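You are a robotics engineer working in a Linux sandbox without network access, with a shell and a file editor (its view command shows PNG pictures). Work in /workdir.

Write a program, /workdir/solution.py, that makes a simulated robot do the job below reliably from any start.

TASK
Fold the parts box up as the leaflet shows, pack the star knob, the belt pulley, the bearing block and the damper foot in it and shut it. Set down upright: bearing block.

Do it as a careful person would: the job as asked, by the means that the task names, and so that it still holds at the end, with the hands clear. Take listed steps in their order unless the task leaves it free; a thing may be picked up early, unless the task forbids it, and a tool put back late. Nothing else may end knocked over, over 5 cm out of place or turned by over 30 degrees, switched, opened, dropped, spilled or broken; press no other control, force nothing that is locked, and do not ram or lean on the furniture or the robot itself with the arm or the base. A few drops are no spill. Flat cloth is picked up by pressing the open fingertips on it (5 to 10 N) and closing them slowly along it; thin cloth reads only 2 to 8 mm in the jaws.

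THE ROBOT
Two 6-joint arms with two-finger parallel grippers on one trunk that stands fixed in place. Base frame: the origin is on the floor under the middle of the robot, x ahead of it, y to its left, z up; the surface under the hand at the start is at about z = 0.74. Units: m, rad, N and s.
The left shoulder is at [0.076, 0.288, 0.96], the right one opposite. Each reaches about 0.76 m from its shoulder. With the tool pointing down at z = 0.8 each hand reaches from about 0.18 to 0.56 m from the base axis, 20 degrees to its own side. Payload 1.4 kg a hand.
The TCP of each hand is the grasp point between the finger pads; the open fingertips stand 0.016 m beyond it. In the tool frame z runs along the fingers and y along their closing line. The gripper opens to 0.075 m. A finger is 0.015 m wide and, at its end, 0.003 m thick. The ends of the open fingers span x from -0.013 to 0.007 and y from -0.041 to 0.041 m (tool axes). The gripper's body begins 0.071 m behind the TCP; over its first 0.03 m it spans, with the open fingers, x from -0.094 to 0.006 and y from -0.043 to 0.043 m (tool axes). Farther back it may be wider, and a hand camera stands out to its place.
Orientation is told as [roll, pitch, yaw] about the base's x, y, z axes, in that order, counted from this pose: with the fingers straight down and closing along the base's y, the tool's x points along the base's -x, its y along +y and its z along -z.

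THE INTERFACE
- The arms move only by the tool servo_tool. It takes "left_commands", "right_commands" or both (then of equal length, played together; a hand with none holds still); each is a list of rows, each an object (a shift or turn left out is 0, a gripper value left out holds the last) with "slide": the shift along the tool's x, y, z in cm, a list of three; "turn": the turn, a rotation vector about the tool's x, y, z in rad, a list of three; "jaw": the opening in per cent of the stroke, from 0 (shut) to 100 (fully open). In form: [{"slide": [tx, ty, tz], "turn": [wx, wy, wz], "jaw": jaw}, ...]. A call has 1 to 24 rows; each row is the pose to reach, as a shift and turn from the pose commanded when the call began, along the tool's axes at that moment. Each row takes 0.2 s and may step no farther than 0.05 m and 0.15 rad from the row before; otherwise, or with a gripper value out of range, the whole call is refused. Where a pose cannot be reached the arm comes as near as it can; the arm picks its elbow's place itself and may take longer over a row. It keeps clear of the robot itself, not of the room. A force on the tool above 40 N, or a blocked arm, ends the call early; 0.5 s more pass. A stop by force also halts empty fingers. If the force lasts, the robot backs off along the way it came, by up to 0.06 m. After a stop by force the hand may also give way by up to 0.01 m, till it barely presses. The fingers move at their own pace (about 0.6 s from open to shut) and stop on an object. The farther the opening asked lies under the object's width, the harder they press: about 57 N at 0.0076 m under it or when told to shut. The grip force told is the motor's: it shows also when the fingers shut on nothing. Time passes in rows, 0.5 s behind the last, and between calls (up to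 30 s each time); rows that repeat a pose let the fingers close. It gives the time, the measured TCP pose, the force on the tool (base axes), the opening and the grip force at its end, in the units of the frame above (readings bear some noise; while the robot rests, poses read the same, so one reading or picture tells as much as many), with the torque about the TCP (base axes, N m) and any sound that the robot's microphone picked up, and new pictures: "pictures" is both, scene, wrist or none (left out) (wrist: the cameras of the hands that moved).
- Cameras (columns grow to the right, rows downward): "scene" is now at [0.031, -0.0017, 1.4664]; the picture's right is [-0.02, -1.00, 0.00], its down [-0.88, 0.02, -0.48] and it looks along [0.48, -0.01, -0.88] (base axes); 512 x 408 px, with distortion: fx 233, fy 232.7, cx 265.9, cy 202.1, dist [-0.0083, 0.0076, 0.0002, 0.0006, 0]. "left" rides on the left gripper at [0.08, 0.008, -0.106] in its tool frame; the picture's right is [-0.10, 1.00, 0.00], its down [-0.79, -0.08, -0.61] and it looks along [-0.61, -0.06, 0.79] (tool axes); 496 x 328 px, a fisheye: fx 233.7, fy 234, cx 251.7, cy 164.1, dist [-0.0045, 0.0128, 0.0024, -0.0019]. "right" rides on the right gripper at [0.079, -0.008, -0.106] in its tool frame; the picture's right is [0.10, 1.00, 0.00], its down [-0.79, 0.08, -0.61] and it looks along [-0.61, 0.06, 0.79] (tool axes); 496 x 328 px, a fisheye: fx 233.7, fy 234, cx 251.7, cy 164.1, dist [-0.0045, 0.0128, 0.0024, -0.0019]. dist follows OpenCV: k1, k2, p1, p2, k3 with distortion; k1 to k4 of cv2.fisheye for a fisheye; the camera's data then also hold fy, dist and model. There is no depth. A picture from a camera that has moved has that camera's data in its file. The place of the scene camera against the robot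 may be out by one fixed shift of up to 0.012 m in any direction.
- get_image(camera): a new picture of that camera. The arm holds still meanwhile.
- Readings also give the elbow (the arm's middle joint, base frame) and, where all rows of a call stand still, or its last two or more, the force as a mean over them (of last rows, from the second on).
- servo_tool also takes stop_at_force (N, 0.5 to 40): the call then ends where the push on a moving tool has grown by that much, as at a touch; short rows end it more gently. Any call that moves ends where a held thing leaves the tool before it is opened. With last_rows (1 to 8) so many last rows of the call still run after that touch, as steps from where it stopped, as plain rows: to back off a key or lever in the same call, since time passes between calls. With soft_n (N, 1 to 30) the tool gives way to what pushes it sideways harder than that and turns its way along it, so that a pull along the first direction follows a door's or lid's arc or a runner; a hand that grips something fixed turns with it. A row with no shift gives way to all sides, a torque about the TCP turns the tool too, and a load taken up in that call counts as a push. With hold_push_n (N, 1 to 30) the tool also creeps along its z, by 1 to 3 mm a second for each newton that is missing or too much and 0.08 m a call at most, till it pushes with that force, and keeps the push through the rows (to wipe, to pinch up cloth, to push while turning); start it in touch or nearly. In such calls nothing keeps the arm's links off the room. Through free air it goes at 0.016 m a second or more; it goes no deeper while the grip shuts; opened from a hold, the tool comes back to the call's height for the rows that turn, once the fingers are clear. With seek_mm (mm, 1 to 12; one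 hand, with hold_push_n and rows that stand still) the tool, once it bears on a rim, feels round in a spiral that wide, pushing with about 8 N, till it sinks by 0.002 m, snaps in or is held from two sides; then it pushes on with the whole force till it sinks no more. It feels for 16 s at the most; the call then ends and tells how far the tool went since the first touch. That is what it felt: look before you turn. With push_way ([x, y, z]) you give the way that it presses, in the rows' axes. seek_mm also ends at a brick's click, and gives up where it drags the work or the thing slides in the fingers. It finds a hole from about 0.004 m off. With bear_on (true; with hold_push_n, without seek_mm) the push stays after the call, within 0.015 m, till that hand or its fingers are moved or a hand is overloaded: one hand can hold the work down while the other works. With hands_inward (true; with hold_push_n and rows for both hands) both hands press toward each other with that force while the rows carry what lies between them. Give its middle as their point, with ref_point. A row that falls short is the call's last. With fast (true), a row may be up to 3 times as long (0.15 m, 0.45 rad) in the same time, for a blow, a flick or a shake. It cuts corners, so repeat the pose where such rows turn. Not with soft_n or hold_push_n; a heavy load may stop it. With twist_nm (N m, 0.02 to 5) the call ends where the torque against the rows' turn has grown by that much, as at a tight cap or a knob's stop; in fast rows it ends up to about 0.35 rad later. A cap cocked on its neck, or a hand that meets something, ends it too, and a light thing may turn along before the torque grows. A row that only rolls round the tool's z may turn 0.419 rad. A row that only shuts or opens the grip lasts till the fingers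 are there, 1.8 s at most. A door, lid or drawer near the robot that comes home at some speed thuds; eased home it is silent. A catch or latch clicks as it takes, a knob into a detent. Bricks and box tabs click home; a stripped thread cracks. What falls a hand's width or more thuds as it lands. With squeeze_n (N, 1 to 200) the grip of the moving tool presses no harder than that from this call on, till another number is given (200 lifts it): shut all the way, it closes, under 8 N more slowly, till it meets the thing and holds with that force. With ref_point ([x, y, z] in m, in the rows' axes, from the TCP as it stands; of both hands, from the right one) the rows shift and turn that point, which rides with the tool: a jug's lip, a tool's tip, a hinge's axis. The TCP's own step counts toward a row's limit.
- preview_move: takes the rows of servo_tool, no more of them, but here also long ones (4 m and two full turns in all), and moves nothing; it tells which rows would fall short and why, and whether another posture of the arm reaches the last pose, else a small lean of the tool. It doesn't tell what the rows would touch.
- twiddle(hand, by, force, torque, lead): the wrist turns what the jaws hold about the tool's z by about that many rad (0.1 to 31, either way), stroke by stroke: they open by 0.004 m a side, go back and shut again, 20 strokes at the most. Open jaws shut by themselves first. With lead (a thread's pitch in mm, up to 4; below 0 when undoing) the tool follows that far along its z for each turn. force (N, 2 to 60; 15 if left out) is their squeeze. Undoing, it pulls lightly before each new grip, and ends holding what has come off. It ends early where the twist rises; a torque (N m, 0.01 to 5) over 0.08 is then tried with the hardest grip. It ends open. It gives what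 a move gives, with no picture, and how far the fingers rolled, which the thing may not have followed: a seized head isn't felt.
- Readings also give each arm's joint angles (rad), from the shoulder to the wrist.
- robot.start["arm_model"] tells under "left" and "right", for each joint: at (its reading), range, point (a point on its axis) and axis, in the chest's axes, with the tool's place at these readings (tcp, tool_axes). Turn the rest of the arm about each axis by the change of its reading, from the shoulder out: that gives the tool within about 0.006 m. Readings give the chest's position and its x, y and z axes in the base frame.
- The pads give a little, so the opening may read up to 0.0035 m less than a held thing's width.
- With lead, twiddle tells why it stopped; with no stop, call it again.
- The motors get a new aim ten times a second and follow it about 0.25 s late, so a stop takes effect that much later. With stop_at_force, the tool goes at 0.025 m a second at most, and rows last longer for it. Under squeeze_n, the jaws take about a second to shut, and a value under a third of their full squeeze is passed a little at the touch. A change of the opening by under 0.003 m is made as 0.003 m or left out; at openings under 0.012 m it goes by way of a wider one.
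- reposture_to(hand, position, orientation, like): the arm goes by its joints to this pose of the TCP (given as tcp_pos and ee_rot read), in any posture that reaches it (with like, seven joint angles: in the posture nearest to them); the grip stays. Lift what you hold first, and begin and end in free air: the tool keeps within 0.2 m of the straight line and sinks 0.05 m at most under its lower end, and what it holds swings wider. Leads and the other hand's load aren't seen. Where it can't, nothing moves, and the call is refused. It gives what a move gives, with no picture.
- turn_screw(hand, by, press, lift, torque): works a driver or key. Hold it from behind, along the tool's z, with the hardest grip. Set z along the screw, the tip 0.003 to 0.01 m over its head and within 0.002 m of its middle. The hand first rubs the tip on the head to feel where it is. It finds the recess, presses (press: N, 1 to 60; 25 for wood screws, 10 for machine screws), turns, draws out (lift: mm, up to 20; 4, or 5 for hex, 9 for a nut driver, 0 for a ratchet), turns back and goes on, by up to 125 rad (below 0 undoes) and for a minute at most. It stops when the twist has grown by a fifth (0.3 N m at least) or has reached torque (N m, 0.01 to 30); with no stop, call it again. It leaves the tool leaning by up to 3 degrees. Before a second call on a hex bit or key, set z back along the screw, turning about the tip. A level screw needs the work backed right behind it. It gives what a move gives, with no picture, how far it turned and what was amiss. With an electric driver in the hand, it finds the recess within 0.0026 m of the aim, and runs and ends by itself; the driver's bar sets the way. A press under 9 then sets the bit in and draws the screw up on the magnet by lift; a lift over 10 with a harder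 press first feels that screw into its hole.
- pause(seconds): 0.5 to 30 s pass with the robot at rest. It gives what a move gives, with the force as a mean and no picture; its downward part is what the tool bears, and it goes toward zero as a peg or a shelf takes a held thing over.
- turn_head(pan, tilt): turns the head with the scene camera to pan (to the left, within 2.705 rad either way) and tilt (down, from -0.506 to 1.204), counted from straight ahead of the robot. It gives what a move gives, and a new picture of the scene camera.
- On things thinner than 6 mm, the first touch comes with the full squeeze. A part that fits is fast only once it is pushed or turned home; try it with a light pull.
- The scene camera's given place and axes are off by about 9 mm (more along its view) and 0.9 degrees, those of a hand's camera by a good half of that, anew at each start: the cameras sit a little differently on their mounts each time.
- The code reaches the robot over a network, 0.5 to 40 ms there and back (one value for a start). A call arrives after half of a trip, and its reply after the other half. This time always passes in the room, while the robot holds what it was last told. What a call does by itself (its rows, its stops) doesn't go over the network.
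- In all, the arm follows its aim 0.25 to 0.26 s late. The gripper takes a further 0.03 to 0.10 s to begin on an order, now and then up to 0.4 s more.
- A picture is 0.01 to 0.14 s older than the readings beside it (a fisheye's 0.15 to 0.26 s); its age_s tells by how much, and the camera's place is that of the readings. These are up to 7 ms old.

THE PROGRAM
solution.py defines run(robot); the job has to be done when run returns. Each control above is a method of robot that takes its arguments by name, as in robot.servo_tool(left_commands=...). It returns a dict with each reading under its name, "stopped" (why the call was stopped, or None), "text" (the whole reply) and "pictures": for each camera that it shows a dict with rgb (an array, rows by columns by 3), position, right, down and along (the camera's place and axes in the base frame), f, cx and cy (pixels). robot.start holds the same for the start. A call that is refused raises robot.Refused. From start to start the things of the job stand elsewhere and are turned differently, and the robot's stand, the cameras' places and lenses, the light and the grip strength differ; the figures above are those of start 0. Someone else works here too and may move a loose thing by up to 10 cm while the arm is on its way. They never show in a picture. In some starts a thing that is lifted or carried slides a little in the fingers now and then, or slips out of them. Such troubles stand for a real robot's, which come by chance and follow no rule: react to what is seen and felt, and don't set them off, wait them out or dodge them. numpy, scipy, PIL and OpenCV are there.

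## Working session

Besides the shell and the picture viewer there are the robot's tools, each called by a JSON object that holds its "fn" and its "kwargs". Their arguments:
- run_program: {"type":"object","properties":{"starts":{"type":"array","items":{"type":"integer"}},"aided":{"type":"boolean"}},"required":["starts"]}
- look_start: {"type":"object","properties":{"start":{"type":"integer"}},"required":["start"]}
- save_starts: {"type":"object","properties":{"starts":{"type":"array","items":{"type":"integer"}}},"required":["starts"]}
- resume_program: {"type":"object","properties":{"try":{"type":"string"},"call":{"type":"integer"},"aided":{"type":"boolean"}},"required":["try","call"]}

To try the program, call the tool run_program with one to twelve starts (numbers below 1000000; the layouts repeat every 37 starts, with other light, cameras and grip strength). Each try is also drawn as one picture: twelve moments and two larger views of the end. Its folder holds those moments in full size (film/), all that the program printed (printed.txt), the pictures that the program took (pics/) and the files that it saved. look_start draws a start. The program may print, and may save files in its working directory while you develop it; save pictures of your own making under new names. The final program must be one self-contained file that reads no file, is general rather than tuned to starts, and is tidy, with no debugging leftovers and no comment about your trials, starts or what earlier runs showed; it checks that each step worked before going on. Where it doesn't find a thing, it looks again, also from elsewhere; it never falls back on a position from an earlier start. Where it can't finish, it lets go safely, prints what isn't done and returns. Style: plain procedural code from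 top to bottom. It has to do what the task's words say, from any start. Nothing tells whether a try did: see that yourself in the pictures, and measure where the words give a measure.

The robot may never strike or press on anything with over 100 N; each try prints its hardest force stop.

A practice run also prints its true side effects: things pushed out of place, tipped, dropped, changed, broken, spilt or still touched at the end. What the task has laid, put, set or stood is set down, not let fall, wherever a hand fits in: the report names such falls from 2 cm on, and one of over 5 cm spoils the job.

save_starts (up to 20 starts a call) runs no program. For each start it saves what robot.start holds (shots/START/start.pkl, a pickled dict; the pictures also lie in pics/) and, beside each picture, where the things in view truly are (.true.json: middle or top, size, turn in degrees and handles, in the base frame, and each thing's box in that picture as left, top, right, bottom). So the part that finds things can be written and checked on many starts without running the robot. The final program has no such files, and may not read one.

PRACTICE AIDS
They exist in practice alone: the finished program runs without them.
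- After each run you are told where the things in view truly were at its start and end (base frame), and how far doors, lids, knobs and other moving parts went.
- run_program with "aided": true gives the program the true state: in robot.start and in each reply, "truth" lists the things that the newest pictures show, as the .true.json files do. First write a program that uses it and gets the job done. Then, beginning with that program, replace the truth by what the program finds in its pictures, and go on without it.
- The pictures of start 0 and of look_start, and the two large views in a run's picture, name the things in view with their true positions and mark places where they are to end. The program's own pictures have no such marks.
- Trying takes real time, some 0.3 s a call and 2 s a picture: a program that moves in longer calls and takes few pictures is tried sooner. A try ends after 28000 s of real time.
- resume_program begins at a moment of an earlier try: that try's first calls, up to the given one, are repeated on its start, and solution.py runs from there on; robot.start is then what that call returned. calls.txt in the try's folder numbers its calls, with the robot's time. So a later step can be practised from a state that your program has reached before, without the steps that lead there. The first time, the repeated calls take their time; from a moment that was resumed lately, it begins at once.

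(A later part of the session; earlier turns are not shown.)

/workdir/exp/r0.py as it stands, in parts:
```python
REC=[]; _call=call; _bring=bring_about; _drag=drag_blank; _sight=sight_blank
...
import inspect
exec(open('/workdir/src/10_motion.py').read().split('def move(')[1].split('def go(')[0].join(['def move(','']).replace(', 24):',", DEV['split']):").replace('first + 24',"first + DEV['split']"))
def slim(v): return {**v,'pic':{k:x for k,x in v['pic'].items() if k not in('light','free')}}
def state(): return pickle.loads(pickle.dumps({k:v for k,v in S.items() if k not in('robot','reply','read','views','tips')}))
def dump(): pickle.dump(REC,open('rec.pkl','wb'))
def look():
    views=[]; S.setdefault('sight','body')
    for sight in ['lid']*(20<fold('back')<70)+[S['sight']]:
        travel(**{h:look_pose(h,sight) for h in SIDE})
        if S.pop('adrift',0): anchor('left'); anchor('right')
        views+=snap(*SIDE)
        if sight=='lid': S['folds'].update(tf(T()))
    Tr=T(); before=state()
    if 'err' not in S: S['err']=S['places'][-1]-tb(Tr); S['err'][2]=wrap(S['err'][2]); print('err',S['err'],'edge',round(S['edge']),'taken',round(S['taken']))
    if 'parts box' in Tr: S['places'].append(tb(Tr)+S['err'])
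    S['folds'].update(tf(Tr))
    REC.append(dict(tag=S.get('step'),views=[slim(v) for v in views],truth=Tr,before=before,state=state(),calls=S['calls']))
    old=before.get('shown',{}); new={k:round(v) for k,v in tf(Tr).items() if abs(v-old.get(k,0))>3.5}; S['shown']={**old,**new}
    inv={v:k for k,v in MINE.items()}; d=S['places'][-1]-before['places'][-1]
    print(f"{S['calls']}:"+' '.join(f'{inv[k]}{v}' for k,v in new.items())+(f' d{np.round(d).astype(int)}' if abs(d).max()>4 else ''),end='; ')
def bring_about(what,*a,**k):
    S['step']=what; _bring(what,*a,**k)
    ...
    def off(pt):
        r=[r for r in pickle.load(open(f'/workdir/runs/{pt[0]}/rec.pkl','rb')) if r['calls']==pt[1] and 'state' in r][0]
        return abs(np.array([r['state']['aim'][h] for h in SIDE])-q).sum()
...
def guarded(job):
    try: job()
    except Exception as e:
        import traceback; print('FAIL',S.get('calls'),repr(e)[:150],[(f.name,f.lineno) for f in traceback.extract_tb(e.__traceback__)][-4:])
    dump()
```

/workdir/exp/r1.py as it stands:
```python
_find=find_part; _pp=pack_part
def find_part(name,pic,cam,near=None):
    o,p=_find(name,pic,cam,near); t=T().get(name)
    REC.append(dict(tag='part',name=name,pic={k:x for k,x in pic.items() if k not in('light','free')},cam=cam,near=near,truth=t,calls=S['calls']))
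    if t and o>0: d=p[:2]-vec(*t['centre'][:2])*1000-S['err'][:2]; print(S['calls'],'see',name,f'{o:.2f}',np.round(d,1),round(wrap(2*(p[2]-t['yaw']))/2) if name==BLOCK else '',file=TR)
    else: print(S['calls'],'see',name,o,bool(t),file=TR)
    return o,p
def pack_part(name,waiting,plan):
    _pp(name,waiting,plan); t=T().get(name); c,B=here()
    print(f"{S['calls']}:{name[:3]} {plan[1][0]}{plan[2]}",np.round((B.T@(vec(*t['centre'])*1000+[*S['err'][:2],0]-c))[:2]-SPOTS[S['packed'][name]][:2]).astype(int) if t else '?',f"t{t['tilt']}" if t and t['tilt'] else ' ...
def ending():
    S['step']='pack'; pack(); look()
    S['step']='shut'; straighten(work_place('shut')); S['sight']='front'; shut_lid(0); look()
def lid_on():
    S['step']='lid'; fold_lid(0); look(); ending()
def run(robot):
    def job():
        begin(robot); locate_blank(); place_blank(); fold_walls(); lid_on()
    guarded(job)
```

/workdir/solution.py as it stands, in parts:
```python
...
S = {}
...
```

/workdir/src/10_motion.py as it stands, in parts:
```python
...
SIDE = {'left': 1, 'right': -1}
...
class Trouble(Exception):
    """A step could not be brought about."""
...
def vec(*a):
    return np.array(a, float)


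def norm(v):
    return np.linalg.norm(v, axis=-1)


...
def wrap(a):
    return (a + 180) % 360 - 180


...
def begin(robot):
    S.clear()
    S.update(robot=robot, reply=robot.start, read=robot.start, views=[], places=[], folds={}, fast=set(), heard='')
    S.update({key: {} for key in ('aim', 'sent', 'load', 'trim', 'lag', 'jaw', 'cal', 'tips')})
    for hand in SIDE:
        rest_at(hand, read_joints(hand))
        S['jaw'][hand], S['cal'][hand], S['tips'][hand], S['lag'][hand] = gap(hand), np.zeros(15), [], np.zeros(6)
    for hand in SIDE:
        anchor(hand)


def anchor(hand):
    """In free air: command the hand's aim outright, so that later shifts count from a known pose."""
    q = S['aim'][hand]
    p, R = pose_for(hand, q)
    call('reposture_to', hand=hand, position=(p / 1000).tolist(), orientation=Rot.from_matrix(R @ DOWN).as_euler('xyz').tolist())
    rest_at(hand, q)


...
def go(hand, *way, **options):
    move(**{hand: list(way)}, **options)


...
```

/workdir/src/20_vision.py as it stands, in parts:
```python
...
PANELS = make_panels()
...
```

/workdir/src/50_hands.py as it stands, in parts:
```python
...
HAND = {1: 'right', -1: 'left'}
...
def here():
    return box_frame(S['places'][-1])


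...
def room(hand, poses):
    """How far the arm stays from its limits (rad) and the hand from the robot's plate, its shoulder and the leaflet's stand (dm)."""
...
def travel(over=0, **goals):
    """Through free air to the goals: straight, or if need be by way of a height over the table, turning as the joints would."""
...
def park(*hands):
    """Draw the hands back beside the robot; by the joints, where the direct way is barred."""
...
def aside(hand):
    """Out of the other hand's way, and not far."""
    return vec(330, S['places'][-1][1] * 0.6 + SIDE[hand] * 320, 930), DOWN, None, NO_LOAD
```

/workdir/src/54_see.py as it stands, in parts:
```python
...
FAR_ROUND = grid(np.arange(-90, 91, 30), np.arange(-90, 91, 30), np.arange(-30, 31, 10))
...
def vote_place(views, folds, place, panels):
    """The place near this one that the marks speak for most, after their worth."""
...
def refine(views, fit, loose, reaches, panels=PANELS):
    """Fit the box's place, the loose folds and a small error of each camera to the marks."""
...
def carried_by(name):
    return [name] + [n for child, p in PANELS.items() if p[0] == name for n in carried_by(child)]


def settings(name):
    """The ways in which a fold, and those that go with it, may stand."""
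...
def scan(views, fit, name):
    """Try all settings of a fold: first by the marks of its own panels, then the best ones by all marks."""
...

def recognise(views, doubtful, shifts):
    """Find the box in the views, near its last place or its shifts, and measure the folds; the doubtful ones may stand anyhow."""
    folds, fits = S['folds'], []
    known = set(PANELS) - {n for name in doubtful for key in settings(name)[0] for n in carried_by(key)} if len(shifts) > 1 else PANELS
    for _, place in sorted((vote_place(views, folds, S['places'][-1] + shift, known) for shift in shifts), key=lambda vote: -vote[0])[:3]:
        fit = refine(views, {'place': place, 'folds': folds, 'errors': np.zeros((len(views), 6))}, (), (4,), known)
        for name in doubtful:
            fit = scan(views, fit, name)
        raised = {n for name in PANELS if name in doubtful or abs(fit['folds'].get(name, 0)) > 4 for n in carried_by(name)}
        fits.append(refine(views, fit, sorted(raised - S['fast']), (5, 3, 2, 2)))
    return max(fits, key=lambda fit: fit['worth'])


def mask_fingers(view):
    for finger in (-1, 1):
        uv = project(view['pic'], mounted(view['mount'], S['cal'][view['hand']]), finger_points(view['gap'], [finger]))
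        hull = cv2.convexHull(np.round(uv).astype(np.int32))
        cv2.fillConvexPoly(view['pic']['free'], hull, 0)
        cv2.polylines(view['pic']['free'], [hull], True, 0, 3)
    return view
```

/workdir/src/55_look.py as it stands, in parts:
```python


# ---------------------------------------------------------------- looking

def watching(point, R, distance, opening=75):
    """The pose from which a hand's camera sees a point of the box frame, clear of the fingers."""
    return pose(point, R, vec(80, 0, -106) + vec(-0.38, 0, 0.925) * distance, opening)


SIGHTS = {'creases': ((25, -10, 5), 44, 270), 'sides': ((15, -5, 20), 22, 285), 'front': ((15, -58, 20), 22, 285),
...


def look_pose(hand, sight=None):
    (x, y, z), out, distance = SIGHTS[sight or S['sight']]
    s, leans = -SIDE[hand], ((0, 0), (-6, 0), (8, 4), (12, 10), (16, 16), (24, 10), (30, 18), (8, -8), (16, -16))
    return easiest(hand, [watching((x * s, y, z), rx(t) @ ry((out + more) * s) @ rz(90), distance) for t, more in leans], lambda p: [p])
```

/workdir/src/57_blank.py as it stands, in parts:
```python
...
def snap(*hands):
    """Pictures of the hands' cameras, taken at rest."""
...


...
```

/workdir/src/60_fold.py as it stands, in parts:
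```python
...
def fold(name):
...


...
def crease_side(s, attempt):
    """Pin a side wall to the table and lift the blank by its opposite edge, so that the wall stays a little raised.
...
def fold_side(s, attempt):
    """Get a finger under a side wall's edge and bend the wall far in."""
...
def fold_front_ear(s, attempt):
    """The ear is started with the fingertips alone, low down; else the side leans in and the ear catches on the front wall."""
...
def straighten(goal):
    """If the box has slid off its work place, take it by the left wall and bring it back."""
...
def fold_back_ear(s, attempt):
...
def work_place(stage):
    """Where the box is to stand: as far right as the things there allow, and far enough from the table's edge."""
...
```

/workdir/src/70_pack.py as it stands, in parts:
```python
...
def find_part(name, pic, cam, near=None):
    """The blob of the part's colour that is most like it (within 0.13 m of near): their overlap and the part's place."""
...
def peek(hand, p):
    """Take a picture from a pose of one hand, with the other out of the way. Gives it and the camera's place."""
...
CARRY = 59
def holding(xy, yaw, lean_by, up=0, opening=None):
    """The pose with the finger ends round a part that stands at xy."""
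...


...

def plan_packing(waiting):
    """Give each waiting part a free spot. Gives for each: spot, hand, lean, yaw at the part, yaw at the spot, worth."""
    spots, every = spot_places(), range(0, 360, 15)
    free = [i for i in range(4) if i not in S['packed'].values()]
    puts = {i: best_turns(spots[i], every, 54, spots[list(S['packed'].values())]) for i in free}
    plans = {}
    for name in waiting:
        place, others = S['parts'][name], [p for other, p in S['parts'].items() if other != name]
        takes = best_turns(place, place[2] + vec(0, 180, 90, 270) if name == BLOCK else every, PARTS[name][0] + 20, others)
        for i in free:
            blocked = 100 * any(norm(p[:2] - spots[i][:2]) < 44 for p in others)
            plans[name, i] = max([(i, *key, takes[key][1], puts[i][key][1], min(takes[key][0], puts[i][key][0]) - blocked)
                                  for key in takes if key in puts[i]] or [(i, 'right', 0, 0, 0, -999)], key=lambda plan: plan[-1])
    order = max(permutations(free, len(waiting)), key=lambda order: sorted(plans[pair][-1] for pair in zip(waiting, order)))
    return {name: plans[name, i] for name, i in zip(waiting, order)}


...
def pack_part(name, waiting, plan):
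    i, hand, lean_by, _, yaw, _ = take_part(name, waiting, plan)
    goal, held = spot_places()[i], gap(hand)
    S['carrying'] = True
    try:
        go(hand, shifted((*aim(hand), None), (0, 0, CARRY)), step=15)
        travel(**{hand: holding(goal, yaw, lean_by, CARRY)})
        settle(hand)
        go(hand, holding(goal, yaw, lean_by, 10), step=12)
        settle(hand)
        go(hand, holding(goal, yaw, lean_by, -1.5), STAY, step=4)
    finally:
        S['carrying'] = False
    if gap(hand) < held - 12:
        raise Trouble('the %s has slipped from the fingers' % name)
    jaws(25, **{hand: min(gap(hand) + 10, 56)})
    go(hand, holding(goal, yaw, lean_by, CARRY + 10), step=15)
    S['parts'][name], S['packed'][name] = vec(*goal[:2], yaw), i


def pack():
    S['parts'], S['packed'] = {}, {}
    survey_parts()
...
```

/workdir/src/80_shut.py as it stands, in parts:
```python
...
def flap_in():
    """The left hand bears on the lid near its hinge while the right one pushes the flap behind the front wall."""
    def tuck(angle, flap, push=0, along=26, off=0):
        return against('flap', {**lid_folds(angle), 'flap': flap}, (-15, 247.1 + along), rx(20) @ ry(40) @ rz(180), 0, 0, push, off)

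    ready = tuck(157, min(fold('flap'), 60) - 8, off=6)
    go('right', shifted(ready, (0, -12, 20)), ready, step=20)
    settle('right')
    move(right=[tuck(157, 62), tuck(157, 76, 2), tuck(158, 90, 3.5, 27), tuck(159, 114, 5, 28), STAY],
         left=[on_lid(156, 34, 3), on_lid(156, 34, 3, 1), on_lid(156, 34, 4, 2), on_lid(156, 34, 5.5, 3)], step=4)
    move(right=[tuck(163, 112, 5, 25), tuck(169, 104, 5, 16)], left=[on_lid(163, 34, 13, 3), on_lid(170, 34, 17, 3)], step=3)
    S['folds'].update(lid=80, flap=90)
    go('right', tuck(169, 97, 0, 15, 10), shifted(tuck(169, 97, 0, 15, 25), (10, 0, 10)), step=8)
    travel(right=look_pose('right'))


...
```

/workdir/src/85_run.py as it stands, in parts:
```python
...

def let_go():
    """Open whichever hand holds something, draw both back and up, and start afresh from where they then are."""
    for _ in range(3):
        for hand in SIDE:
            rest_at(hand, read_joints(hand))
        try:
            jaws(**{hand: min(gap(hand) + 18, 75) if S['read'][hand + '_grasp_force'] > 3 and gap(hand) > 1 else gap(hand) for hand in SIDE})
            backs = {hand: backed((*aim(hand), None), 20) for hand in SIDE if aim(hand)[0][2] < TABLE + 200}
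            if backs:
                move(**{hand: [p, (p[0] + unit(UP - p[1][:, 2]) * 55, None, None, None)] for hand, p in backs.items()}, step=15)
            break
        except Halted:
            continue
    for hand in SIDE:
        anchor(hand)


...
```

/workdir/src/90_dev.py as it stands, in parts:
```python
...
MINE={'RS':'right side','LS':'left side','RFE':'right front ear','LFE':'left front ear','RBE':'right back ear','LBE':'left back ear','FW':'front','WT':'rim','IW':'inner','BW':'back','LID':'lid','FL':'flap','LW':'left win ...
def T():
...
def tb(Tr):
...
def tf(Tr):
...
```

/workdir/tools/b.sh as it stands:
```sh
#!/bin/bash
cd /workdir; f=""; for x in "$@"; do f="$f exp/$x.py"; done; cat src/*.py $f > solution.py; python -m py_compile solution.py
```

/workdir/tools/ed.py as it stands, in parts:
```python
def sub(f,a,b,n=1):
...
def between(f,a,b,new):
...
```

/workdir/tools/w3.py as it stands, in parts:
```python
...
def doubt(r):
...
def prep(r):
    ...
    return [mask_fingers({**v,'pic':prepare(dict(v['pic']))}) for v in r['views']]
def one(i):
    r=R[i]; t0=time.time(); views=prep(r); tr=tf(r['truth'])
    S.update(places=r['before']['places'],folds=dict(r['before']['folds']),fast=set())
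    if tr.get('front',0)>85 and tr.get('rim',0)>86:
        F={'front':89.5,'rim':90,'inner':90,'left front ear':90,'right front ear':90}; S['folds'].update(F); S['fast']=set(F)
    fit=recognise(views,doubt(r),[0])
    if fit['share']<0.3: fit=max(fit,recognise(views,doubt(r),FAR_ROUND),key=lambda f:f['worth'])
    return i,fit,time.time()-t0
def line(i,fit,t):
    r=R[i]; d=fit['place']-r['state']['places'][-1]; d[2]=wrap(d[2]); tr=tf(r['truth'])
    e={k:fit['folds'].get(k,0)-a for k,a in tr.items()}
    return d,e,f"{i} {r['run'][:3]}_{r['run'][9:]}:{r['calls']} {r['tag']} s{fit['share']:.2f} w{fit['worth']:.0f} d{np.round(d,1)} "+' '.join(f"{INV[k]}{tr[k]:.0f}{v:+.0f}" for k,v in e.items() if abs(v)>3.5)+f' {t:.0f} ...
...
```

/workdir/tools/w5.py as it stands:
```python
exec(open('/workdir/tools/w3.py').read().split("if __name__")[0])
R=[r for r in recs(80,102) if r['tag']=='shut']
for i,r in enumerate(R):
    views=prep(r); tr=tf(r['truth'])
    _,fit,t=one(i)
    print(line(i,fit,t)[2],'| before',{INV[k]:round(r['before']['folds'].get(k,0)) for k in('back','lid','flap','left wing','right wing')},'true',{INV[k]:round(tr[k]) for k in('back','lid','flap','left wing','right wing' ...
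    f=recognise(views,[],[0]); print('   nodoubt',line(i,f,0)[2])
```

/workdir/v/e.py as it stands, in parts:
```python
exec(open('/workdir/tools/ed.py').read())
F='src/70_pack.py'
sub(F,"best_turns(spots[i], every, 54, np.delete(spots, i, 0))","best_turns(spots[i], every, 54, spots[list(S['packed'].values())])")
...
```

```bash
cd /workdir && sed -i 's/round(tr\[k\])/round(tr.get(k,-1))/' tools/w5.py && python tools/w5.py
```

```text
0 082_10:350 shut s0.47 w31 d[ 1.3 -1.3  0.4] BW39-8 2s | before {'BW': 39, 'LID': 0, 'FL': 63, 'LW': 61, 'RW': 62} true {'BW': 39, 'LID': -1, 'FL': -1, 'LW': 61, 'RW': 62}
   nodoubt 0 082_10:350 shut s0.48 w31 d[ 1.  -0.9  0.5]  0s
1 082_10:377 shut s-0.17 w-3 d[-44.  -10.1  34.5] BW55+37 LID38+11 FL68+25 LW63+27 RW64-64 14s | before {'BW': 90, 'LID': 90, 'FL': 90, 'LW': 90, 'RW': 90} true {'BW': 55, 'LID': 38, 'FL': 68, 'LW': 63, 'RW': 64}
   nodoubt 1 082_10:377 shut s-0.36 w-14 d[ 47.9 -79.8  46.6] BW55+36 LID38+53 FL68+22 LW63+26 RW64+26 0s
2 082_22:354 shut s0.49 w33 d[ 0.3 -1.2 -0. ] RBE86+5 2s | before {'BW': 48, 'LID': 0, 'FL': 63, 'LW': 60, 'RW': 63} true {'BW': 38, 'LID': -1, 'FL': -1, 'LW': 60, 'RW': 63}
   nodoubt 2 082_22:354 shut s0.45 w29 d[ 0.7 -1.2  0. ] RBE86+5 BW38+9 0s
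3 082_22:381 shut s-0.21 w-3 d[ -63.1 -161.1   61.2] LID38+51 FL64+26 LW63+27 RW65+25 13s | before {'BW': 90, 'LID': 90, 'FL': 90, 'LW': 90, 'RW': 90} true {'BW': -1, 'LID': 38, 'FL': 64, 'LW': 63, 'RW': 65}
   nodoubt 3 082_22:381 shut s-0.32 w-14 d[ 45.5 -79.6  48.8] LID38+53 FL64+26 LW63+27 RW65+25 0s
4 087_22:393 shut s0.41 w20 d[ 0.   0.6 -0.1] LID86-5 FL35+6 2s | before {'BW': 90, 'LID': 90, 'FL': 90, 'LW': 90, 'RW': 90} true {'BW': -1, 'LID': 86, 'FL': 35, 'LW': 88, 'RW': 88}
   nodoubt 4 087_22:393 shut s0.04 w2 d[-3.7  0.3 -0.1] RBE90-5 FW90+10 LID86-4 FL35+56 0s
5 089_22:393 shut s0.14 w9 d[-15.6  -3.   -0.3] RBE90-4 FW90-4 LID85+13 FL35+51 RW88+6 16s | before {'BW': 90, 'LID': 90, 'FL': 90, 'LW': 90, 'RW': 90} true {'BW': -1, 'LID': 85, 'FL': 35, 'LW': 88, 'RW': 88}
   nodoubt 5 089_22:393 shut s0.06 w3 d[-17.9  -2.3  -0.1] RS90-5 RBE90-4 LID85+7 FL35+55 RW88+4 0s
6 090_22:393 shut s0.37 w21 d[ 0.6 -1.2  0.2] LID80-9 2s | before {'BW': 90, 'LID': 90, 'FL': 90, 'LW': 90, 'RW': 90} true {'BW': -1, 'LID': 80, 'FL': 87, 'LW': 88, 'RW': 88}
   nodoubt 6 090_22:393 shut s0.15 w7 d[0.7 1.5 0.2] LID80+10 0s
7 091_22:396 shut s0.49 w25 d[ 2.8  0.2 -0.1] LID96-7 FL84+10 2s | before {'BW': 90, 'LID': 90, 'FL': 90, 'LW': 90, 'RW': 90} true {'BW': -1, 'LID': 96, 'FL': 84, 'LW': 88, 'RW': 88}
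   nodoubt 7 091_22:396 shut s0.47 w21 d[ 2.5  0.1 -0.1] LID96-7 FL84+6 0s
8 092_10:392 shut s0.37 w17 d[1.7 0.9 0.4] LID92-7 FL88+8 RW88+4 2s | before {'BW': 90, 'LID': 90, 'FL': 90, 'LW': 90, 'RW': 90} true {'BW': -1, 'LID': 92, 'FL': 88, 'LW': 88, 'RW': 88}
   nodoubt 8 092_10:392 shut s0.36 w16 d[1.8 0.9 0.4] LID92-7 0s
9 097_59:340 shut s0.64 w94 d[1.6 0.6 0.2] RBE87+8 5s | before {'BW': 39, 'LID': 15, 'FL': 59, 'LW': 60, 'RW': 63} true {'BW': 39, 'LID': 15, 'FL': -1, 'LW': 60, 'RW': 63}
   nodoubt 9 097_59:340 shut s0.64 w94 d[1.6 0.6 0.2] RBE87+8 0s
10 097_59:369 shut s0.38 w17 d[2.5 1.  0.1] LID93-8 2s | before {'BW': 90, 'LID': 90, 'FL': 90, 'LW': 90, 'RW': 90} true {'BW': -1, 'LID': 93, 'FL': 87, 'LW': 88, 'RW': 88}
   nodoubt 10 097_59:369 shut s0.38 w17 d[2.5 1.  0.1] LID93-8 0s
11 098_69:360 shut s0.60 w89 d[0.5 2.2 0.3] RBE85+6 5s | before {'BW': 39, 'LID': 0, 'FL': 63, 'LW': 60, 'RW': 62} true {'BW': 39, 'LID': -1, 'FL': -1, 'LW': 60, 'RW': 62}
   nodoubt 11 098_69:360 shut s0.60 w89 d[0.5 2.2 0.3] RBE85+6 0s
12 098_69:389 shut s0.47 w22 d[1.6 1.2 0.5] LID92-11 2s | before {'BW': 90, 'LID': 90, 'FL': 90, 'LW': 90, 'RW': 90} true {'BW': -1, 'LID': 92, 'FL': 88, 'LW': 88, 'RW': 87}
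   nodoubt 12 098_69:389 shut s0.47 w22 d[1.6 1.2 0.5] LID92-11 0s
13 099_63:320 shut s0.59 w94 d[ 0.8 -0.6 -0. ] RBE86+7 LBE88+5 5s | before {'BW': 38, 'LID': 0, 'FL': 62, 'LW': 59, 'RW': 63} true {'BW': 38, 'LID': -1, 'FL': -1, 'LW': 59, 'RW': 63}
   nodoubt 13 099_63:320 shut s0.59 w94 d[ 0.8 -0.6 -0. ] RBE86+7 LBE88+5 0s
14 099_63:349 shut s0.40 w21 d[ 2.1 -0.2  0.1] RW88+9 3s | before {'BW': 90, 'LID': 90, 'FL': 90, 'LW': 90, 'RW': 90} true {'BW': -1, 'LID': 92, 'FL': 88, 'LW': 87, 'RW': 88}
   nodoubt 14 099_63:349 shut s0.38 w20 d[ 2.  -0.3  0.1]  0s
15 100_39:339 shut s0.61 w95 d[-0.2  0.6 -0.2] RBE87+6 5s | before {'BW': 39, 'LID': 2, 'FL': 62, 'LW': 59, 'RW': 63} true {'BW': 39, 'LID': -1, 'FL': -1, 'LW': 59, 'RW': 63}
   nodoubt 15 100_39:339 shut s0.61 w94 d[-0.2  0.6 -0.2] RBE87+6 0s
16 100_39:368 shut s0.48 w24 d[ 1.2  0.9 -0.3] LID92-13 2s | before {'BW': 90, 'LID': 90, 'FL': 90, 'LW': 90, 'RW': 90} true {'BW': -1, 'LID': 92, 'FL': 88, 'LW': 88, 'RW': 88}
   nodoubt 16 100_39:368 shut s0.48 w24 d[ 1.2  0.9 -0.3] LID92-13 0s
17 101_47:405 shut s0.53 w81 d[ 1.6 -0.   0.2]  4s | before {'BW': 39, 'LID': 2, 'FL': 62, 'LW': 59, 'RW': 63} true {'BW': 39, 'LID': -1, 'FL': -1, 'LW': 59, 'RW': 63}
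   nodoubt 17 101_47:405 shut s0.53 w80 d[ 1.5 -0.1  0.2]  0s
18 101_47:434 shut s0.44 w22 d[ 2.5 -0.7 -0.5] LS90+4 LID92-12 2s | before {'BW': 90, 'LID': 90, 'FL': 90, 'LW': 90, 'RW': 90} true {'BW': -1, 'LID': 92, 'FL': 88, 'LW': 88, 'RW': 88}
   nodoubt 18 101_47:434 shut s0.44 w22 d[ 2.5 -0.7 -0.5] LS90+4 LID92-12 0s
```

```bash
cd /workdir && python tools/w4.py 100_39:368
```

```text
0 100_39:368 shut s0.48 w24 d[ 1.2  0.9 -0.3] LID92-13 2s
```

View /workdir/v/a.png

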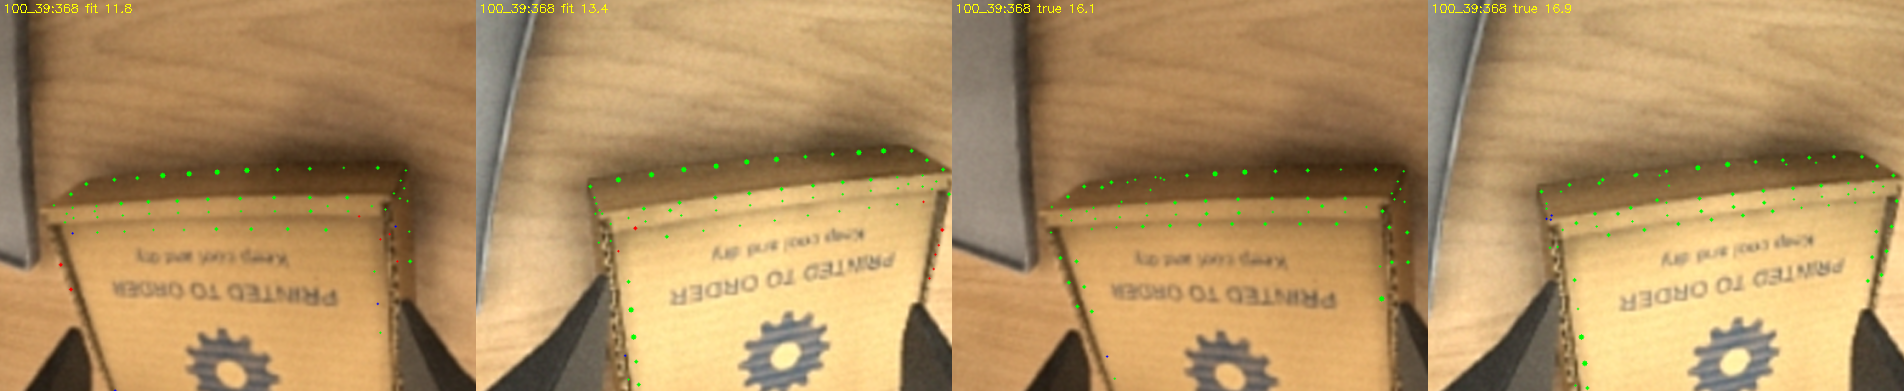

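```bash
cd /workdir && cat tools/ed.py && python - <<'E'
exec(open('/workdir/tools/ed.py').read())
import re
f='src/54_see.py'; s=open(f).read()
s=s.replace("""        fits.append(refine(views, fit, sorted(raised - S['fast']), (5, 3, 2, 2)))
""","""        fits += [refine(views, fit, sorted(raised - S['fast']), reaches) for reaches in ((5, 3, 2, 2), (2, 2), ())]
""")
open(f,'w').write(s)
E
python tools/w5.py | grep -v nodoubt | cut -c1-90
```

```text
def sub(f,a,b,n=1):
    f='/workdir/'+f; s=open(f).read(); assert a in s,(f,a); open(f,'w').write(s.replace(a,b,n))
def between(f,a,b,new):
    f='/workdir/'+f; s=open(f).read(); i=s.index(a); j=s.index(b,i+1) if b else len(s); open(f,'w').write(s[:i]+new+s[j:])
0 082_10:350 shut s0.48 w32 d[ 1.6 -1.3  0.4] BW39-9 2s | before {'BW': 39, 'LID': 0, 'FL'
1 082_10:377 shut s-0.19 w-3 d[-43.1  -9.6  31.7] BW55+35 LID38+13 FL68+25 LW63+27 RW64-64
2 082_22:354 shut s0.49 w33 d[ 0.3 -1.2 -0. ] RBE86+5 2s | before {'BW': 48, 'LID': 0, 'FL
3 082_22:381 shut s-0.21 w-3 d[ -63.1 -161.1   61.2] LID38+51 FL64+26 LW63+27 RW65+25 14s 
4 087_22:393 shut s0.41 w20 d[ 0.   0.6 -0.1] LID86-5 FL35+6 2s | before {'BW': 90, 'LID':
5 089_22:393 shut s0.14 w9 d[-15.6  -3.   -0.3] RBE90-4 FW90-4 LID85+13 FL35+51 RW88+6 16s
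6 090_22:393 shut s0.37 w21 d[ 0.6 -1.2  0.2] LID80-9 3s | before {'BW': 90, 'LID': 90, 'F
7 091_22:396 shut s0.59 w32 d[ 1.8  0.3 -0.1] RBE89-4 LID96-6 FL84+9 2s | before {'BW': 90
8 092_10:392 shut s0.53 w29 d[1.3 0.6 0.3] FL88+8 3s | before {'BW': 90, 'LID': 90, 'FL': 
9 097_59:340 shut s0.64 w94 d[1.6 0.6 0.2] RBE87+8 5s | before {'BW': 39, 'LID': 15, 'FL':
10 097_59:369 shut s0.41 w19 d[2.6 0.9 0.1] LID93-5 2s | before {'BW': 90, 'LID': 90, 'FL'
11 098_69:360 shut s0.60 w89 d[0.5 2.2 0.3] RBE85+6 5s | before {'BW': 39, 'LID': 0, 'FL':
12 098_69:389 shut s0.58 w28 d[1.2 1.5 0.4] RBE90-5 2s | before {'BW': 90, 'LID': 90, 'FL'
13 099_63:320 shut s0.59 w94 d[ 0.8 -0.6 -0. ] RBE86+7 LBE88+5 5s | before {'BW': 38, 'LID
14 099_63:349 shut s0.45 w24 d[ 1.9 -0.   0. ] RBE90-4 RW88+8 3s | before {'BW': 90, 'LID'
15 100_39:339 shut s0.62 w95 d[-0.2  0.6 -0.2] RBE87+5 5s | before {'BW': 39, 'LID': 2, 'F
16 100_39:368 shut s0.62 w31 d[ 1.4  1.4 -0.2]  2s | before {'BW': 90, 'LID': 90, 'FL': 90
17 101_47:405 shut s0.55 w84 d[ 1.1 -0.7  0.4]  5s | before {'BW': 39, 'LID': 2, 'FL': 62,
18 101_47:434 shut s0.53 w27 d[ 2.4 -1.5 -0.2]  3s | before {'BW': 90, 'LID': 90, 'FL': 90
```

```bash
cd /workdir && python - <<'E'
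exec(open('/workdir/tools/ed.py').read())
between('src/54_see.py','def recognise(','def mask_fingers','''def match_box(views, doubtful, folds, shifts):
    """Find the box in the views, near its last place or its shifts, and measure the folds; the doubtful ones may stand anyhow."""
    fits = []
    known = set(PANELS) - {n for name in doubtful for key in settings(name)[0] for n in carried_by(key)} if len(shifts) > 1 else PANELS
    for _, place in sorted((vote_place(views, folds, S['places'][-1] + shift, known) for shift in shifts), key=lambda vote: -vote[0])[:3]:
        fit = refine(views, {'place': place, 'folds': folds, 'errors': np.zeros((len(views), 6))}, (), (4,), known)
        for name in doubtful:
            fit = scan(views, fit, name)
        raised = {n for name in PANELS if name in doubtful or abs(fit['folds'].get(name, 0)) > 4 for n in carried_by(name)}
        fits += [refine(views, fit, sorted(raised - S['fast']), reaches) for reaches in ((5, 3, 2, 2), (2, 2), ())]
    return max(fits, key=lambda fit: fit['worth'])


def recognise(views, doubtful):
    """Match the box as the last step should have left it; failing that, as it was before, and then farther off."""
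    fits = []
    for shifts, enough in (([0], 0.33), (FAR_ROUND, 0)):
        for folds in (S['folds'], {**S['measured'], **{name: S['folds'][name] for name in S['fast']}}):
            fits.append(match_box(views, doubtful, folds, shifts))
            if fits[-1]['share'] > 0.45:
                break
        best = max(fits, key=lambda fit: fit['worth'])
        if best['share'] > enough:
            break
    return best


''')
sub('src/10_motion.py',"folds={}, fast=set()","folds={}, measured={}, fast=set()")
open('src/55_look.py','a').write('''

def views_from(sight):
    """Pictures of both hands' cameras; a hand that cannot take its place stands aside."""
    poses = {hand: look_pose(hand, sight) for hand in SIDE}
    try:
        travel(**{hand: p if room(hand, [p]) > 0 else aside(hand) for hand, p in poses.items()})
    except Halted:
        let_go()
    if S.pop('adrift', False):
        for hand in SIDE:
            anchor(hand)
    return [mask_fingers(view) for view in snap(*SIDE)]


def look(*doubtful):
    """Measure the box's place and folds; look again, also from elsewhere, where it is not recognised or has moved far."""
    for more in ([], ['body'], ['creases', 'sides']):
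        sights = dict.fromkeys(['lid'] * (20 < fold('back') < 70) + more + S['sights'])
        fit = recognise([view for sight in sights for view in views_from(sight)], doubtful)
        if fit['share'] > 0.27:
            moved = norm(fit['place'][:2] - S['places'][-1][:2])
            S['places'].append(fit['place'])
            S['folds'], S['measured'] = dict(fit['folds']), dict(fit['folds'])
            if moved < 25 or more:
                return
    raise Trouble('the box was not recognised')
''')
sub('src/55_look.py',"def look_pose(hand, sight=None):","def look_pose(hand, sight):")
sub('src/55_look.py',"SIGHTS[sight or S['sight']]","SIGHTS[sight]")
sub('src/80_shut.py',"look_pose('right')","look_pose('right', 'front')")
between('src/85_run.py','def bring_about',None,'''def bring_about(what, action, doubtful, done, will_do=None, tries=3):
    """Do a step and look at the folds that it moves; do it again while it has not worked."""
    for attempt in range(tries):
        if done():
            return
        try:
            action(attempt)
        except Trouble as trouble:
            print('%s: %s' % (what, trouble))
            let_go()
        if S['heard'].count('click') >= 2 and not S['fast']:
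            S['folds'].update(LOCKED)
            S['fast'] = set(LOCKED)
        look(*[name for name in doubtful if name not in S['fast']])
    if not (will_do or done)():
        raise Trouble(what + ' did not come about')


def fold_sides():
    S['sights'] = ['creases']
    look()
    for s in (1, -1):
        name = HAND[s] + ' side'
        bring_about(name + "'s crease", lambda attempt: crease_side(s, attempt), [name], lambda: fold(name) > 8, tries=4)
    S['sights'] = ['sides']
    for s in (-1, 1):
        name, ear = HAND[s] + ' side', HAND[s] + ' front ear'
        bring_about(name, lambda attempt: fold_side(s, attempt), [name, ear], lambda: fold(name) > 81.5, lambda: fold(name) > 78)


def fold_front():
    def rolled():
        return fold('front') > 78 and fold('rim') + fold('inner') > 150

    S['sights'] = ['front']
    for s in (1, -1):
        side, name = HAND[s] + ' side', HAND[s] + ' front ear'
        bring_about(name, lambda attempt: fold_front_ear(s, attempt), [side, name], lambda: fold(name) > 77, lambda: fold(name) > 65)
    bring_about('front crease', crease_front, ['right side', 'left side', 'front'], lambda: fold('front') > 14)
    bring_about('front wall', roll_front, ['rim'], rolled)
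    bring_about('tabs', seat_front, ['rim'], lambda: bool(S['fast']), rolled)


def fold_back():
    S['sights'] = ['body']
    look('left back ear', 'right back ear')
    for s in (-1, 1):
        name = HAND[s] + ' back ear'
        bring_about(name, lambda attempt: fold_back_ear(s, attempt), [name], lambda: fold(name) > 76, lambda: fold(name) > 65)
    bring_about('lid creases', fold_lid, LID_FOLDS, lambda: fold('back') > 25 and min(map(fold, LID_FOLDS[1:])) > 40, tries=2)


def shut_box():
    def shut():
        return fold('back') + fold('lid') > 172 and min(map(fold, LID_FOLDS[1:])) > 65

    look()
    straighten(work_place('shut'))
    S['sights'] = ['creases', 'front']
    bring_about('shut lid', shut_lid, LID_FOLDS, shut)


def run(robot):
    steps = [('finding the blank', locate_blank), ('placing the blank', place_blank), ('the side walls', fold_sides), ('the front wall', fold_front),
             ('back wall and lid', fold_back), ('packing', pack), ('shutting', shut_box)]
    begin(robot)
    try:
        while steps:
            steps[0][1]()
            steps.pop(0)
        print('The box is folded, packed and shut.')
    except Trouble as trouble:
        print('Stopped, as %s. Not done: %s.' % (trouble, ', '.join(name for name, _ in steps)))
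    try:
        if steps:
            let_go()
        park(*SIDE)
    except Trouble as trouble:
        print('The hands could not be drawn back: %s' % trouble)
''')
sub('src/85_run.py',"def let_go():",'''LOCKED = {'front': 89.5, 'rim': 90, 'inner': 90, 'left front ear': 90, 'right front ear': 90}
LID_FOLDS = ['back', 'left wing', 'right wing', 'flap']


def let_go():''')
sub('src/70_pack.py','''    go(hand, holding(goal, yaw, lean_by, CARRY + 10), step=15)
    S['parts'][name], S['packed'][name] = vec(*goal[:2], yaw), i
''','''    go(hand, holding(goal, yaw, lean_by, CARRY + 10), step=15)
    overlap, place = find_part(name, *peek(hand, holding(goal, yaw, lean_by, CARRY + 10, 75)), goal)
    if overlap < 0.35 or not in_box(place):
        raise Trouble('the %s is not seen in the box' % name)
    S['parts'][name], S['packed'][name] = place, i
''')
sub('src/70_pack.py','def plan_packing(','''def in_box(place):
    c, B = here()
    return (abs(B.T @ (place - c))[:2] < [72, 57]).all()


def plan_packing(''')
between('tools/w3.py','def one(i)','def line(','''def one(i):
    r=R[i]; t0=time.time(); views=prep(r); tr=tf(r['truth'])
    S.update(places=r['before']['places'],folds=dict(r['before']['folds']),fast=set(),measured=r['before'].get('measured') or r['before'].get('shown',{}))
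    if tr.get('front',0)>85 and tr.get('rim',0)>86: S['folds'].update(LOCKED); S['fast']=set(LOCKED)
    fit=recognise(views,doubt(r))
    return i,fit,time.time()-t0
''')
between('exp/r0.py','def look():','def bring_about','''_look=look; _recognise=recognise
def recognise(views,doubtful):
    before=state(); fit=_recognise(views,doubtful); Tr=T(); inv={v:k for k,v in MINE.items()}
    st={**before,'places':before['places']+[fit['place']],'folds':fit['folds'],'measured':fit['folds']}
    old=S.setdefault('shown',{}); tr=tf(Tr); f=fit['folds']; e=''
    if 'parts box' in Tr:
        if 'err' not in S: S['err']=fit['place']-tb(Tr); S['err'][2]=wrap(S['err'][2]); print('err',S['err'],'edge',round(S['edge']),'taken',round(S['taken']))
        d=fit['place']-tb(Tr)-S['err']; d[2]=wrap(d[2]); e=f' E{np.round(d).astype(int)}' if abs(d*[1,1,2]).max()>4 else ''
    new={k:v for k,v in {**f,**tr}.items() if abs(v-old.get(k,0))>4.5 or (abs(v-f.get(k,0))>8 and k in doubtful)}; old.update(new)
    d=fit['place']-S['places'][-1]
    print(f"{S['calls']}:"+' '.join(f'{inv[k]}{v:.0f}'+(f'({f.get(k,0):.0f})' if abs(v-f.get(k,0))>4.5 else '') for k,v in new.items())+(f' d{np.round(d).astype(int)}' if abs(d).max()>8 else '')+e+(f" s{fit['share']:.2f}" if fit['share']<.42 else ''),end='; ')
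    st.update(err=S.get('err'),shown=dict(old))
    if st['err'] is None: del st['err']
    REC.append(dict(tag=S.get('step'),views=[slim(v) for v in views],truth=Tr,before=before,state=st,calls=S['calls'],doubtful=doubtful,fit=fit))
    return fit
''')
between('exp/r0.py','def ending():',None,'''_run=run
def run(robot): guarded(lambda:_run(robot))
''')
sub('exp/r0.py',"    _pp(name,waiting,plan); t=T().get(name); c,B=here()\n","    _pp(name,waiting,plan); t=T().get(name); c,B=here()\n    if 'err' not in S: return print(f\"{S['calls']}:{name[:3]}\",end='; ')\n")
sub('exp/r0.py',"if t and o>0:","if t and o>0 and 'err' in S:")
E
cat exp/r0.py | tail -25; python tools/w5.py 2>&1| grep -v nodoubt | cut -c1-90 | head -3
```

```text
    return fit
def bring_about(what,*a,**k):
    S['step']=what; _bring(what,*a,**k)
def sight_blank(hand,number):
    n=len(S['views']); ok=_sight(hand,number)
    if not ok: print('miss',hand[0],number,end='; ')
    if ok and S.get('dragged') is not None and 'parts box' in T():
        d=tb(T())-S.pop('dragged'); d[2]=wrap(d[2]); print('drag',np.round(d).astype(int),end='; ')
    return ok
def drag_blank(path):
    _drag(path); S['dragged']=S['places'][-1].copy()
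def restore(robot,run,calls):
    r=[r for r in pickle.load(open(f'/workdir/runs/{run}/rec.pkl','rb')) if r['calls']==calls and 'state' in r][0]
    S.clear(); S.update(r['state'],robot=robot,reply=robot.start,read=robot.start,views=[],tips={h:[] for h in SIDE})
def resume(robot,*points):
    q=np.r_[[joints_for(h,vec(*robot.start[h+'_tcp_pos'])*1000,Rot.from_euler('xyz',robot.start[h+'_ee_rot']).as_matrix()@DOWN)[0] for h in SIDE]]
    def off(pt):
        r=[r for r in pickle.load(open(f'/workdir/runs/{pt[0]}/rec.pkl','rb')) if r['calls']==pt[1] and 'state' in r][0]
        return abs(np.array([r['state']['aim'][h] for h in SIDE])-q).sum()
    restore(robot,*min(points,key=off))
def guarded(job):
    try: job()
    except Exception as e:
        import traceback; print('FAIL',S.get('calls'),repr(e)[:150],[(f.name,f.lineno) for f in traceback.extract_tb(e.__traceback__)][-4:])
    dump()
0 082_10:350 shut s0.48 w32 d[ 1.6 -1.3  0.4] BW39-9 2s | before {'BW': 39, 'LID': 0, 'FL'
Traceback (most recent call last):
  File "/workdir/tools/w5.py", line 7, in <module>Traceback (most recent call last):
  File "<stdin>", line 184, in <module>
  File "<string>", line 4, in between
ValueError: substring not found
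```

```bash
cd /workdir && python - <<'E'
exec(open('/workdir/tools/ed.py').read())
open('exp/r1.py','w').write('''_run=run
def run(robot): guarded(lambda:_run(robot))
''')
sub('exp/r0.py',"    _pp(name,waiting,plan); t=T().get(name); c,B=here()\n","    _pp(name,waiting,plan); t=T().get(name); c,B=here()\n    if 'err' not in S: return print(f\"{S['calls']}:{name[:3]}\",end='; ')\n")
sub('exp/r0.py',"if t and o>0:","if t and o>0 and 'err' in S:")
E
sed -i '/nodoubt/d' tools/w5.py; python tools/w5.py 2>&1| cut -c1-90 | head -7; tools/b.sh r0 r1
```

```text
0 082_10:350 shut s0.48 w32 d[ 1.6 -1.3  0.4] BW39-9 2s | before {'BW': 39, 'LID': 0, 'FL'
1 082_10:377 shut s-0.11 w-2 d[-45.6  -3.9  38.4] BW55+36 LID38+7 FL68-68 LW63-41 30s | be
2 082_22:354 shut s0.49 w33 d[ 0.3 -1.2 -0. ] RBE86+5 2s | before {'BW': 48, 'LID': 0, 'FL
3 082_22:381 shut s-0.21 w-3 d[ -63.1 -161.1   61.2] LID38+51 FL64+26 LW63+27 RW65+25 28s 
4 087_22:393 shut s0.41 w20 d[ 0.   0.6 -0.1] LID86-5 FL35+6 5s | before {'BW': 90, 'LID':
5 089_22:393 shut s0.14 w9 d[-15.6  -3.   -0.3] RBE90-4 FW90-4 LID85+13 FL35+51 RW88+6 30s
6 090_22:393 shut s0.37 w21 d[ 0.6 -1.2  0.2] LID80-9 5s | before {'BW': 90, 'LID': 90, 'FTraceback (most recent call last):
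  File "<stdin>", line 5, in <module>
  File "<string>", line 2, in sub
AssertionError: ('/workdir/exp/r0.py', '    _pp(name,waiting,plan); t=T().get(name); c,B=here()\n')
```

{"fn": "run_program", "kwargs": {"starts": [53], "aided": true}}

```text
start 53: the program ran to its end; ended at 855 s after 359 calls; force stops 0; side effects: none; picture: runs/103_start53/film.png
truly, at the start (base frame, m): parts box middle [0.382, 0.118, 0.741], turned -110.0 degrees; star knob middle [0.29, -0.195, 0.756], turned 65.0 degrees; parts box inside top [0.383, 0.117, 0.743], turned -110.0 degrees; belt pulley middle [0.32, -0.129, 0.755], turned 65.0 degrees; bearing block middle [0.201, -0.154, 0.758], turned 155.0 degrees; damper foot middle [0.231, -0.088, 0.756], turned 65.0 degrees; parts box right front ear middle [0.255, 0.048, 0.741], turned to -0.0 degrees (shut 90.0, open 0.0); parts box right side middle [0.345, 0.016, 0.741], turned to 0.0 degrees (shut 90.0, open 0.0); parts box front wall middle [0.294, 0.149, 0.741], turned to -0.0 degrees (shut 90.0, open 0.0); parts box wall top middle [0.27, 0.158, 0.741], turned to -0.0 degrees (shut 90.0, open 0.0); parts box inner wall middle [0.247, 0.166, 0.741], turned to 0.0 degrees (shut 90.0, open 0.0); parts box right back ear middle [0.432, -0.015, 0.741], turned to 0.0 degrees (shut 90.0, open 0.0); order tray middle [0.26, -0.141, 0.747], turned 65.0 degrees; parts box back wall middle [0.469, 0.086, 0.741], turned to -0.0 degrees (shut 90.0, open 0.0); parts box left front ear middle [0.329, 0.252, 0.741], turned to -0.0 degrees (shut 90.0, open 0.0); parts box left side middle [0.418, 0.219, 0.741], turned to 0.0 degrees (shut 90.0, open 0.0)
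truly, at the end (base frame, m): parts box middle [0.37, 0.082, 0.741], turned -76.0 degrees; star knob middle [0.357, 0.038, 0.755], turned -10.0 degrees; parts box inside top [0.372, 0.083, 0.743], turned -76.0 degrees; belt pulley middle [0.382, 0.128, 0.754], turned 155.0 degrees; bearing block middle [0.406, 0.05, 0.757], turned -30.0 degrees; damper foot middle [0.337, 0.116, 0.755], turned 51.0 degrees; parts box left side middle [0.349, 0.166, 0.763], turned to 91.7 degrees (shut 90.0, open 0.0); parts box left back ear middle [0.422, 0.159, 0.762], turned to 89.2 degrees (shut 90.0, open 0.0); parts box wall top middle [0.304, 0.066, 0.785], turned to 90.3 degrees (shut 90.0, open 0.0); parts box back wall middle [0.456, 0.104, 0.755], turned to 39.7 degrees (shut 90.0, open 0.0); parts box inner wall middle [0.308, 0.067, 0.763], turned to 88.7 degrees (shut 90.0, open 0.0); parts box front wall middle [0.301, 0.065, 0.763], turned to 89.3 degrees (shut 90.0, open 0.0); parts box right back ear middle [0.453, 0.039, 0.763], turned to 86.3 degrees (shut 90.0, open 0.0); parts box left lid wing middle [0.493, 0.206, 0.824], turned to 59.2 degrees (shut 90.0, open 0.0); parts box lid middle [0.521, 0.12, 0.812], turned to 0.3 degrees (shut 90.0, open 0.0); parts box right side middle [0.391, -0.001, 0.763], turned to 90.5 degrees (shut 90.0, open 0.0)
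truly, parts that move: parts box right front ear turns from 90 (shut) to 0 (open) degrees: -0 at the start, -71 to 156.1 on the way, 89.6 at the end; parts box right side turns from 90 (shut) to 0 (open) degrees: 0 at the start, 0 to 158.3 on the way, 90.5 at the end; parts box front wall turns from 90 (shut) to 0 (open) degrees: -0 at the start, -10.6 to 90.7 on the way, 89.3 at the end; parts box wall top turns from 90 (shut) to 0 (open) degrees: -0 at the start, -0 to 97.3 on the way, 90.3 at the end; parts box inner wall turns from 90 (shut) to 0 (open) degrees: 0 at the start, 0 to 109.6 on the way, 88.7 at the end; parts box right back ear turns from 90 (shut) to 0 (open) degrees: 0 at the start, -71 to 145.1 on the way, 86.3 at the end; parts box back wall turns from 90 (shut) to 0 (open) degrees: -0 at the start, -0.8 to 80.9 on the way, 39.7 at the end; parts box left front ear turns from 90 (shut) to 0 (open) degrees: -0 at the start, -63.7 to 144.2 on the way, 89.6 at the end
drag [-1  2  0]; miss l 5; err [-8.6 -3.3 -0.7] edge 188 taken -42
59:; 70:RS14; 81:RS18 LS12; 90:LS84 LBE-9(-15) LFE-9; 99:LS92 LBE-33(-15) LFE-33; 108:RS85(80) RBE-12 RFE-12; 117:RS94 RBE-38(-15) RFE-38; 129:RFE8; 140:RFE66 d[11  0  2]; 149:RS84 RFE92; 160:LS85 LFE85; 175:RS92 LS90 FW21; 192:LFE90 FW89 IW89 WT90; 194:LBE-33(-14); 209:LBE89; 225:RBE85(90); 272:BW40 LW59 RW61 FL64; FAIL 359 TypeError("can't multiply sequence by non-int of type 'numpy.bool'") [('<lambda>', 2175), ('run', 2072), ('shut_box', 2060), ('look', 1083)]
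```

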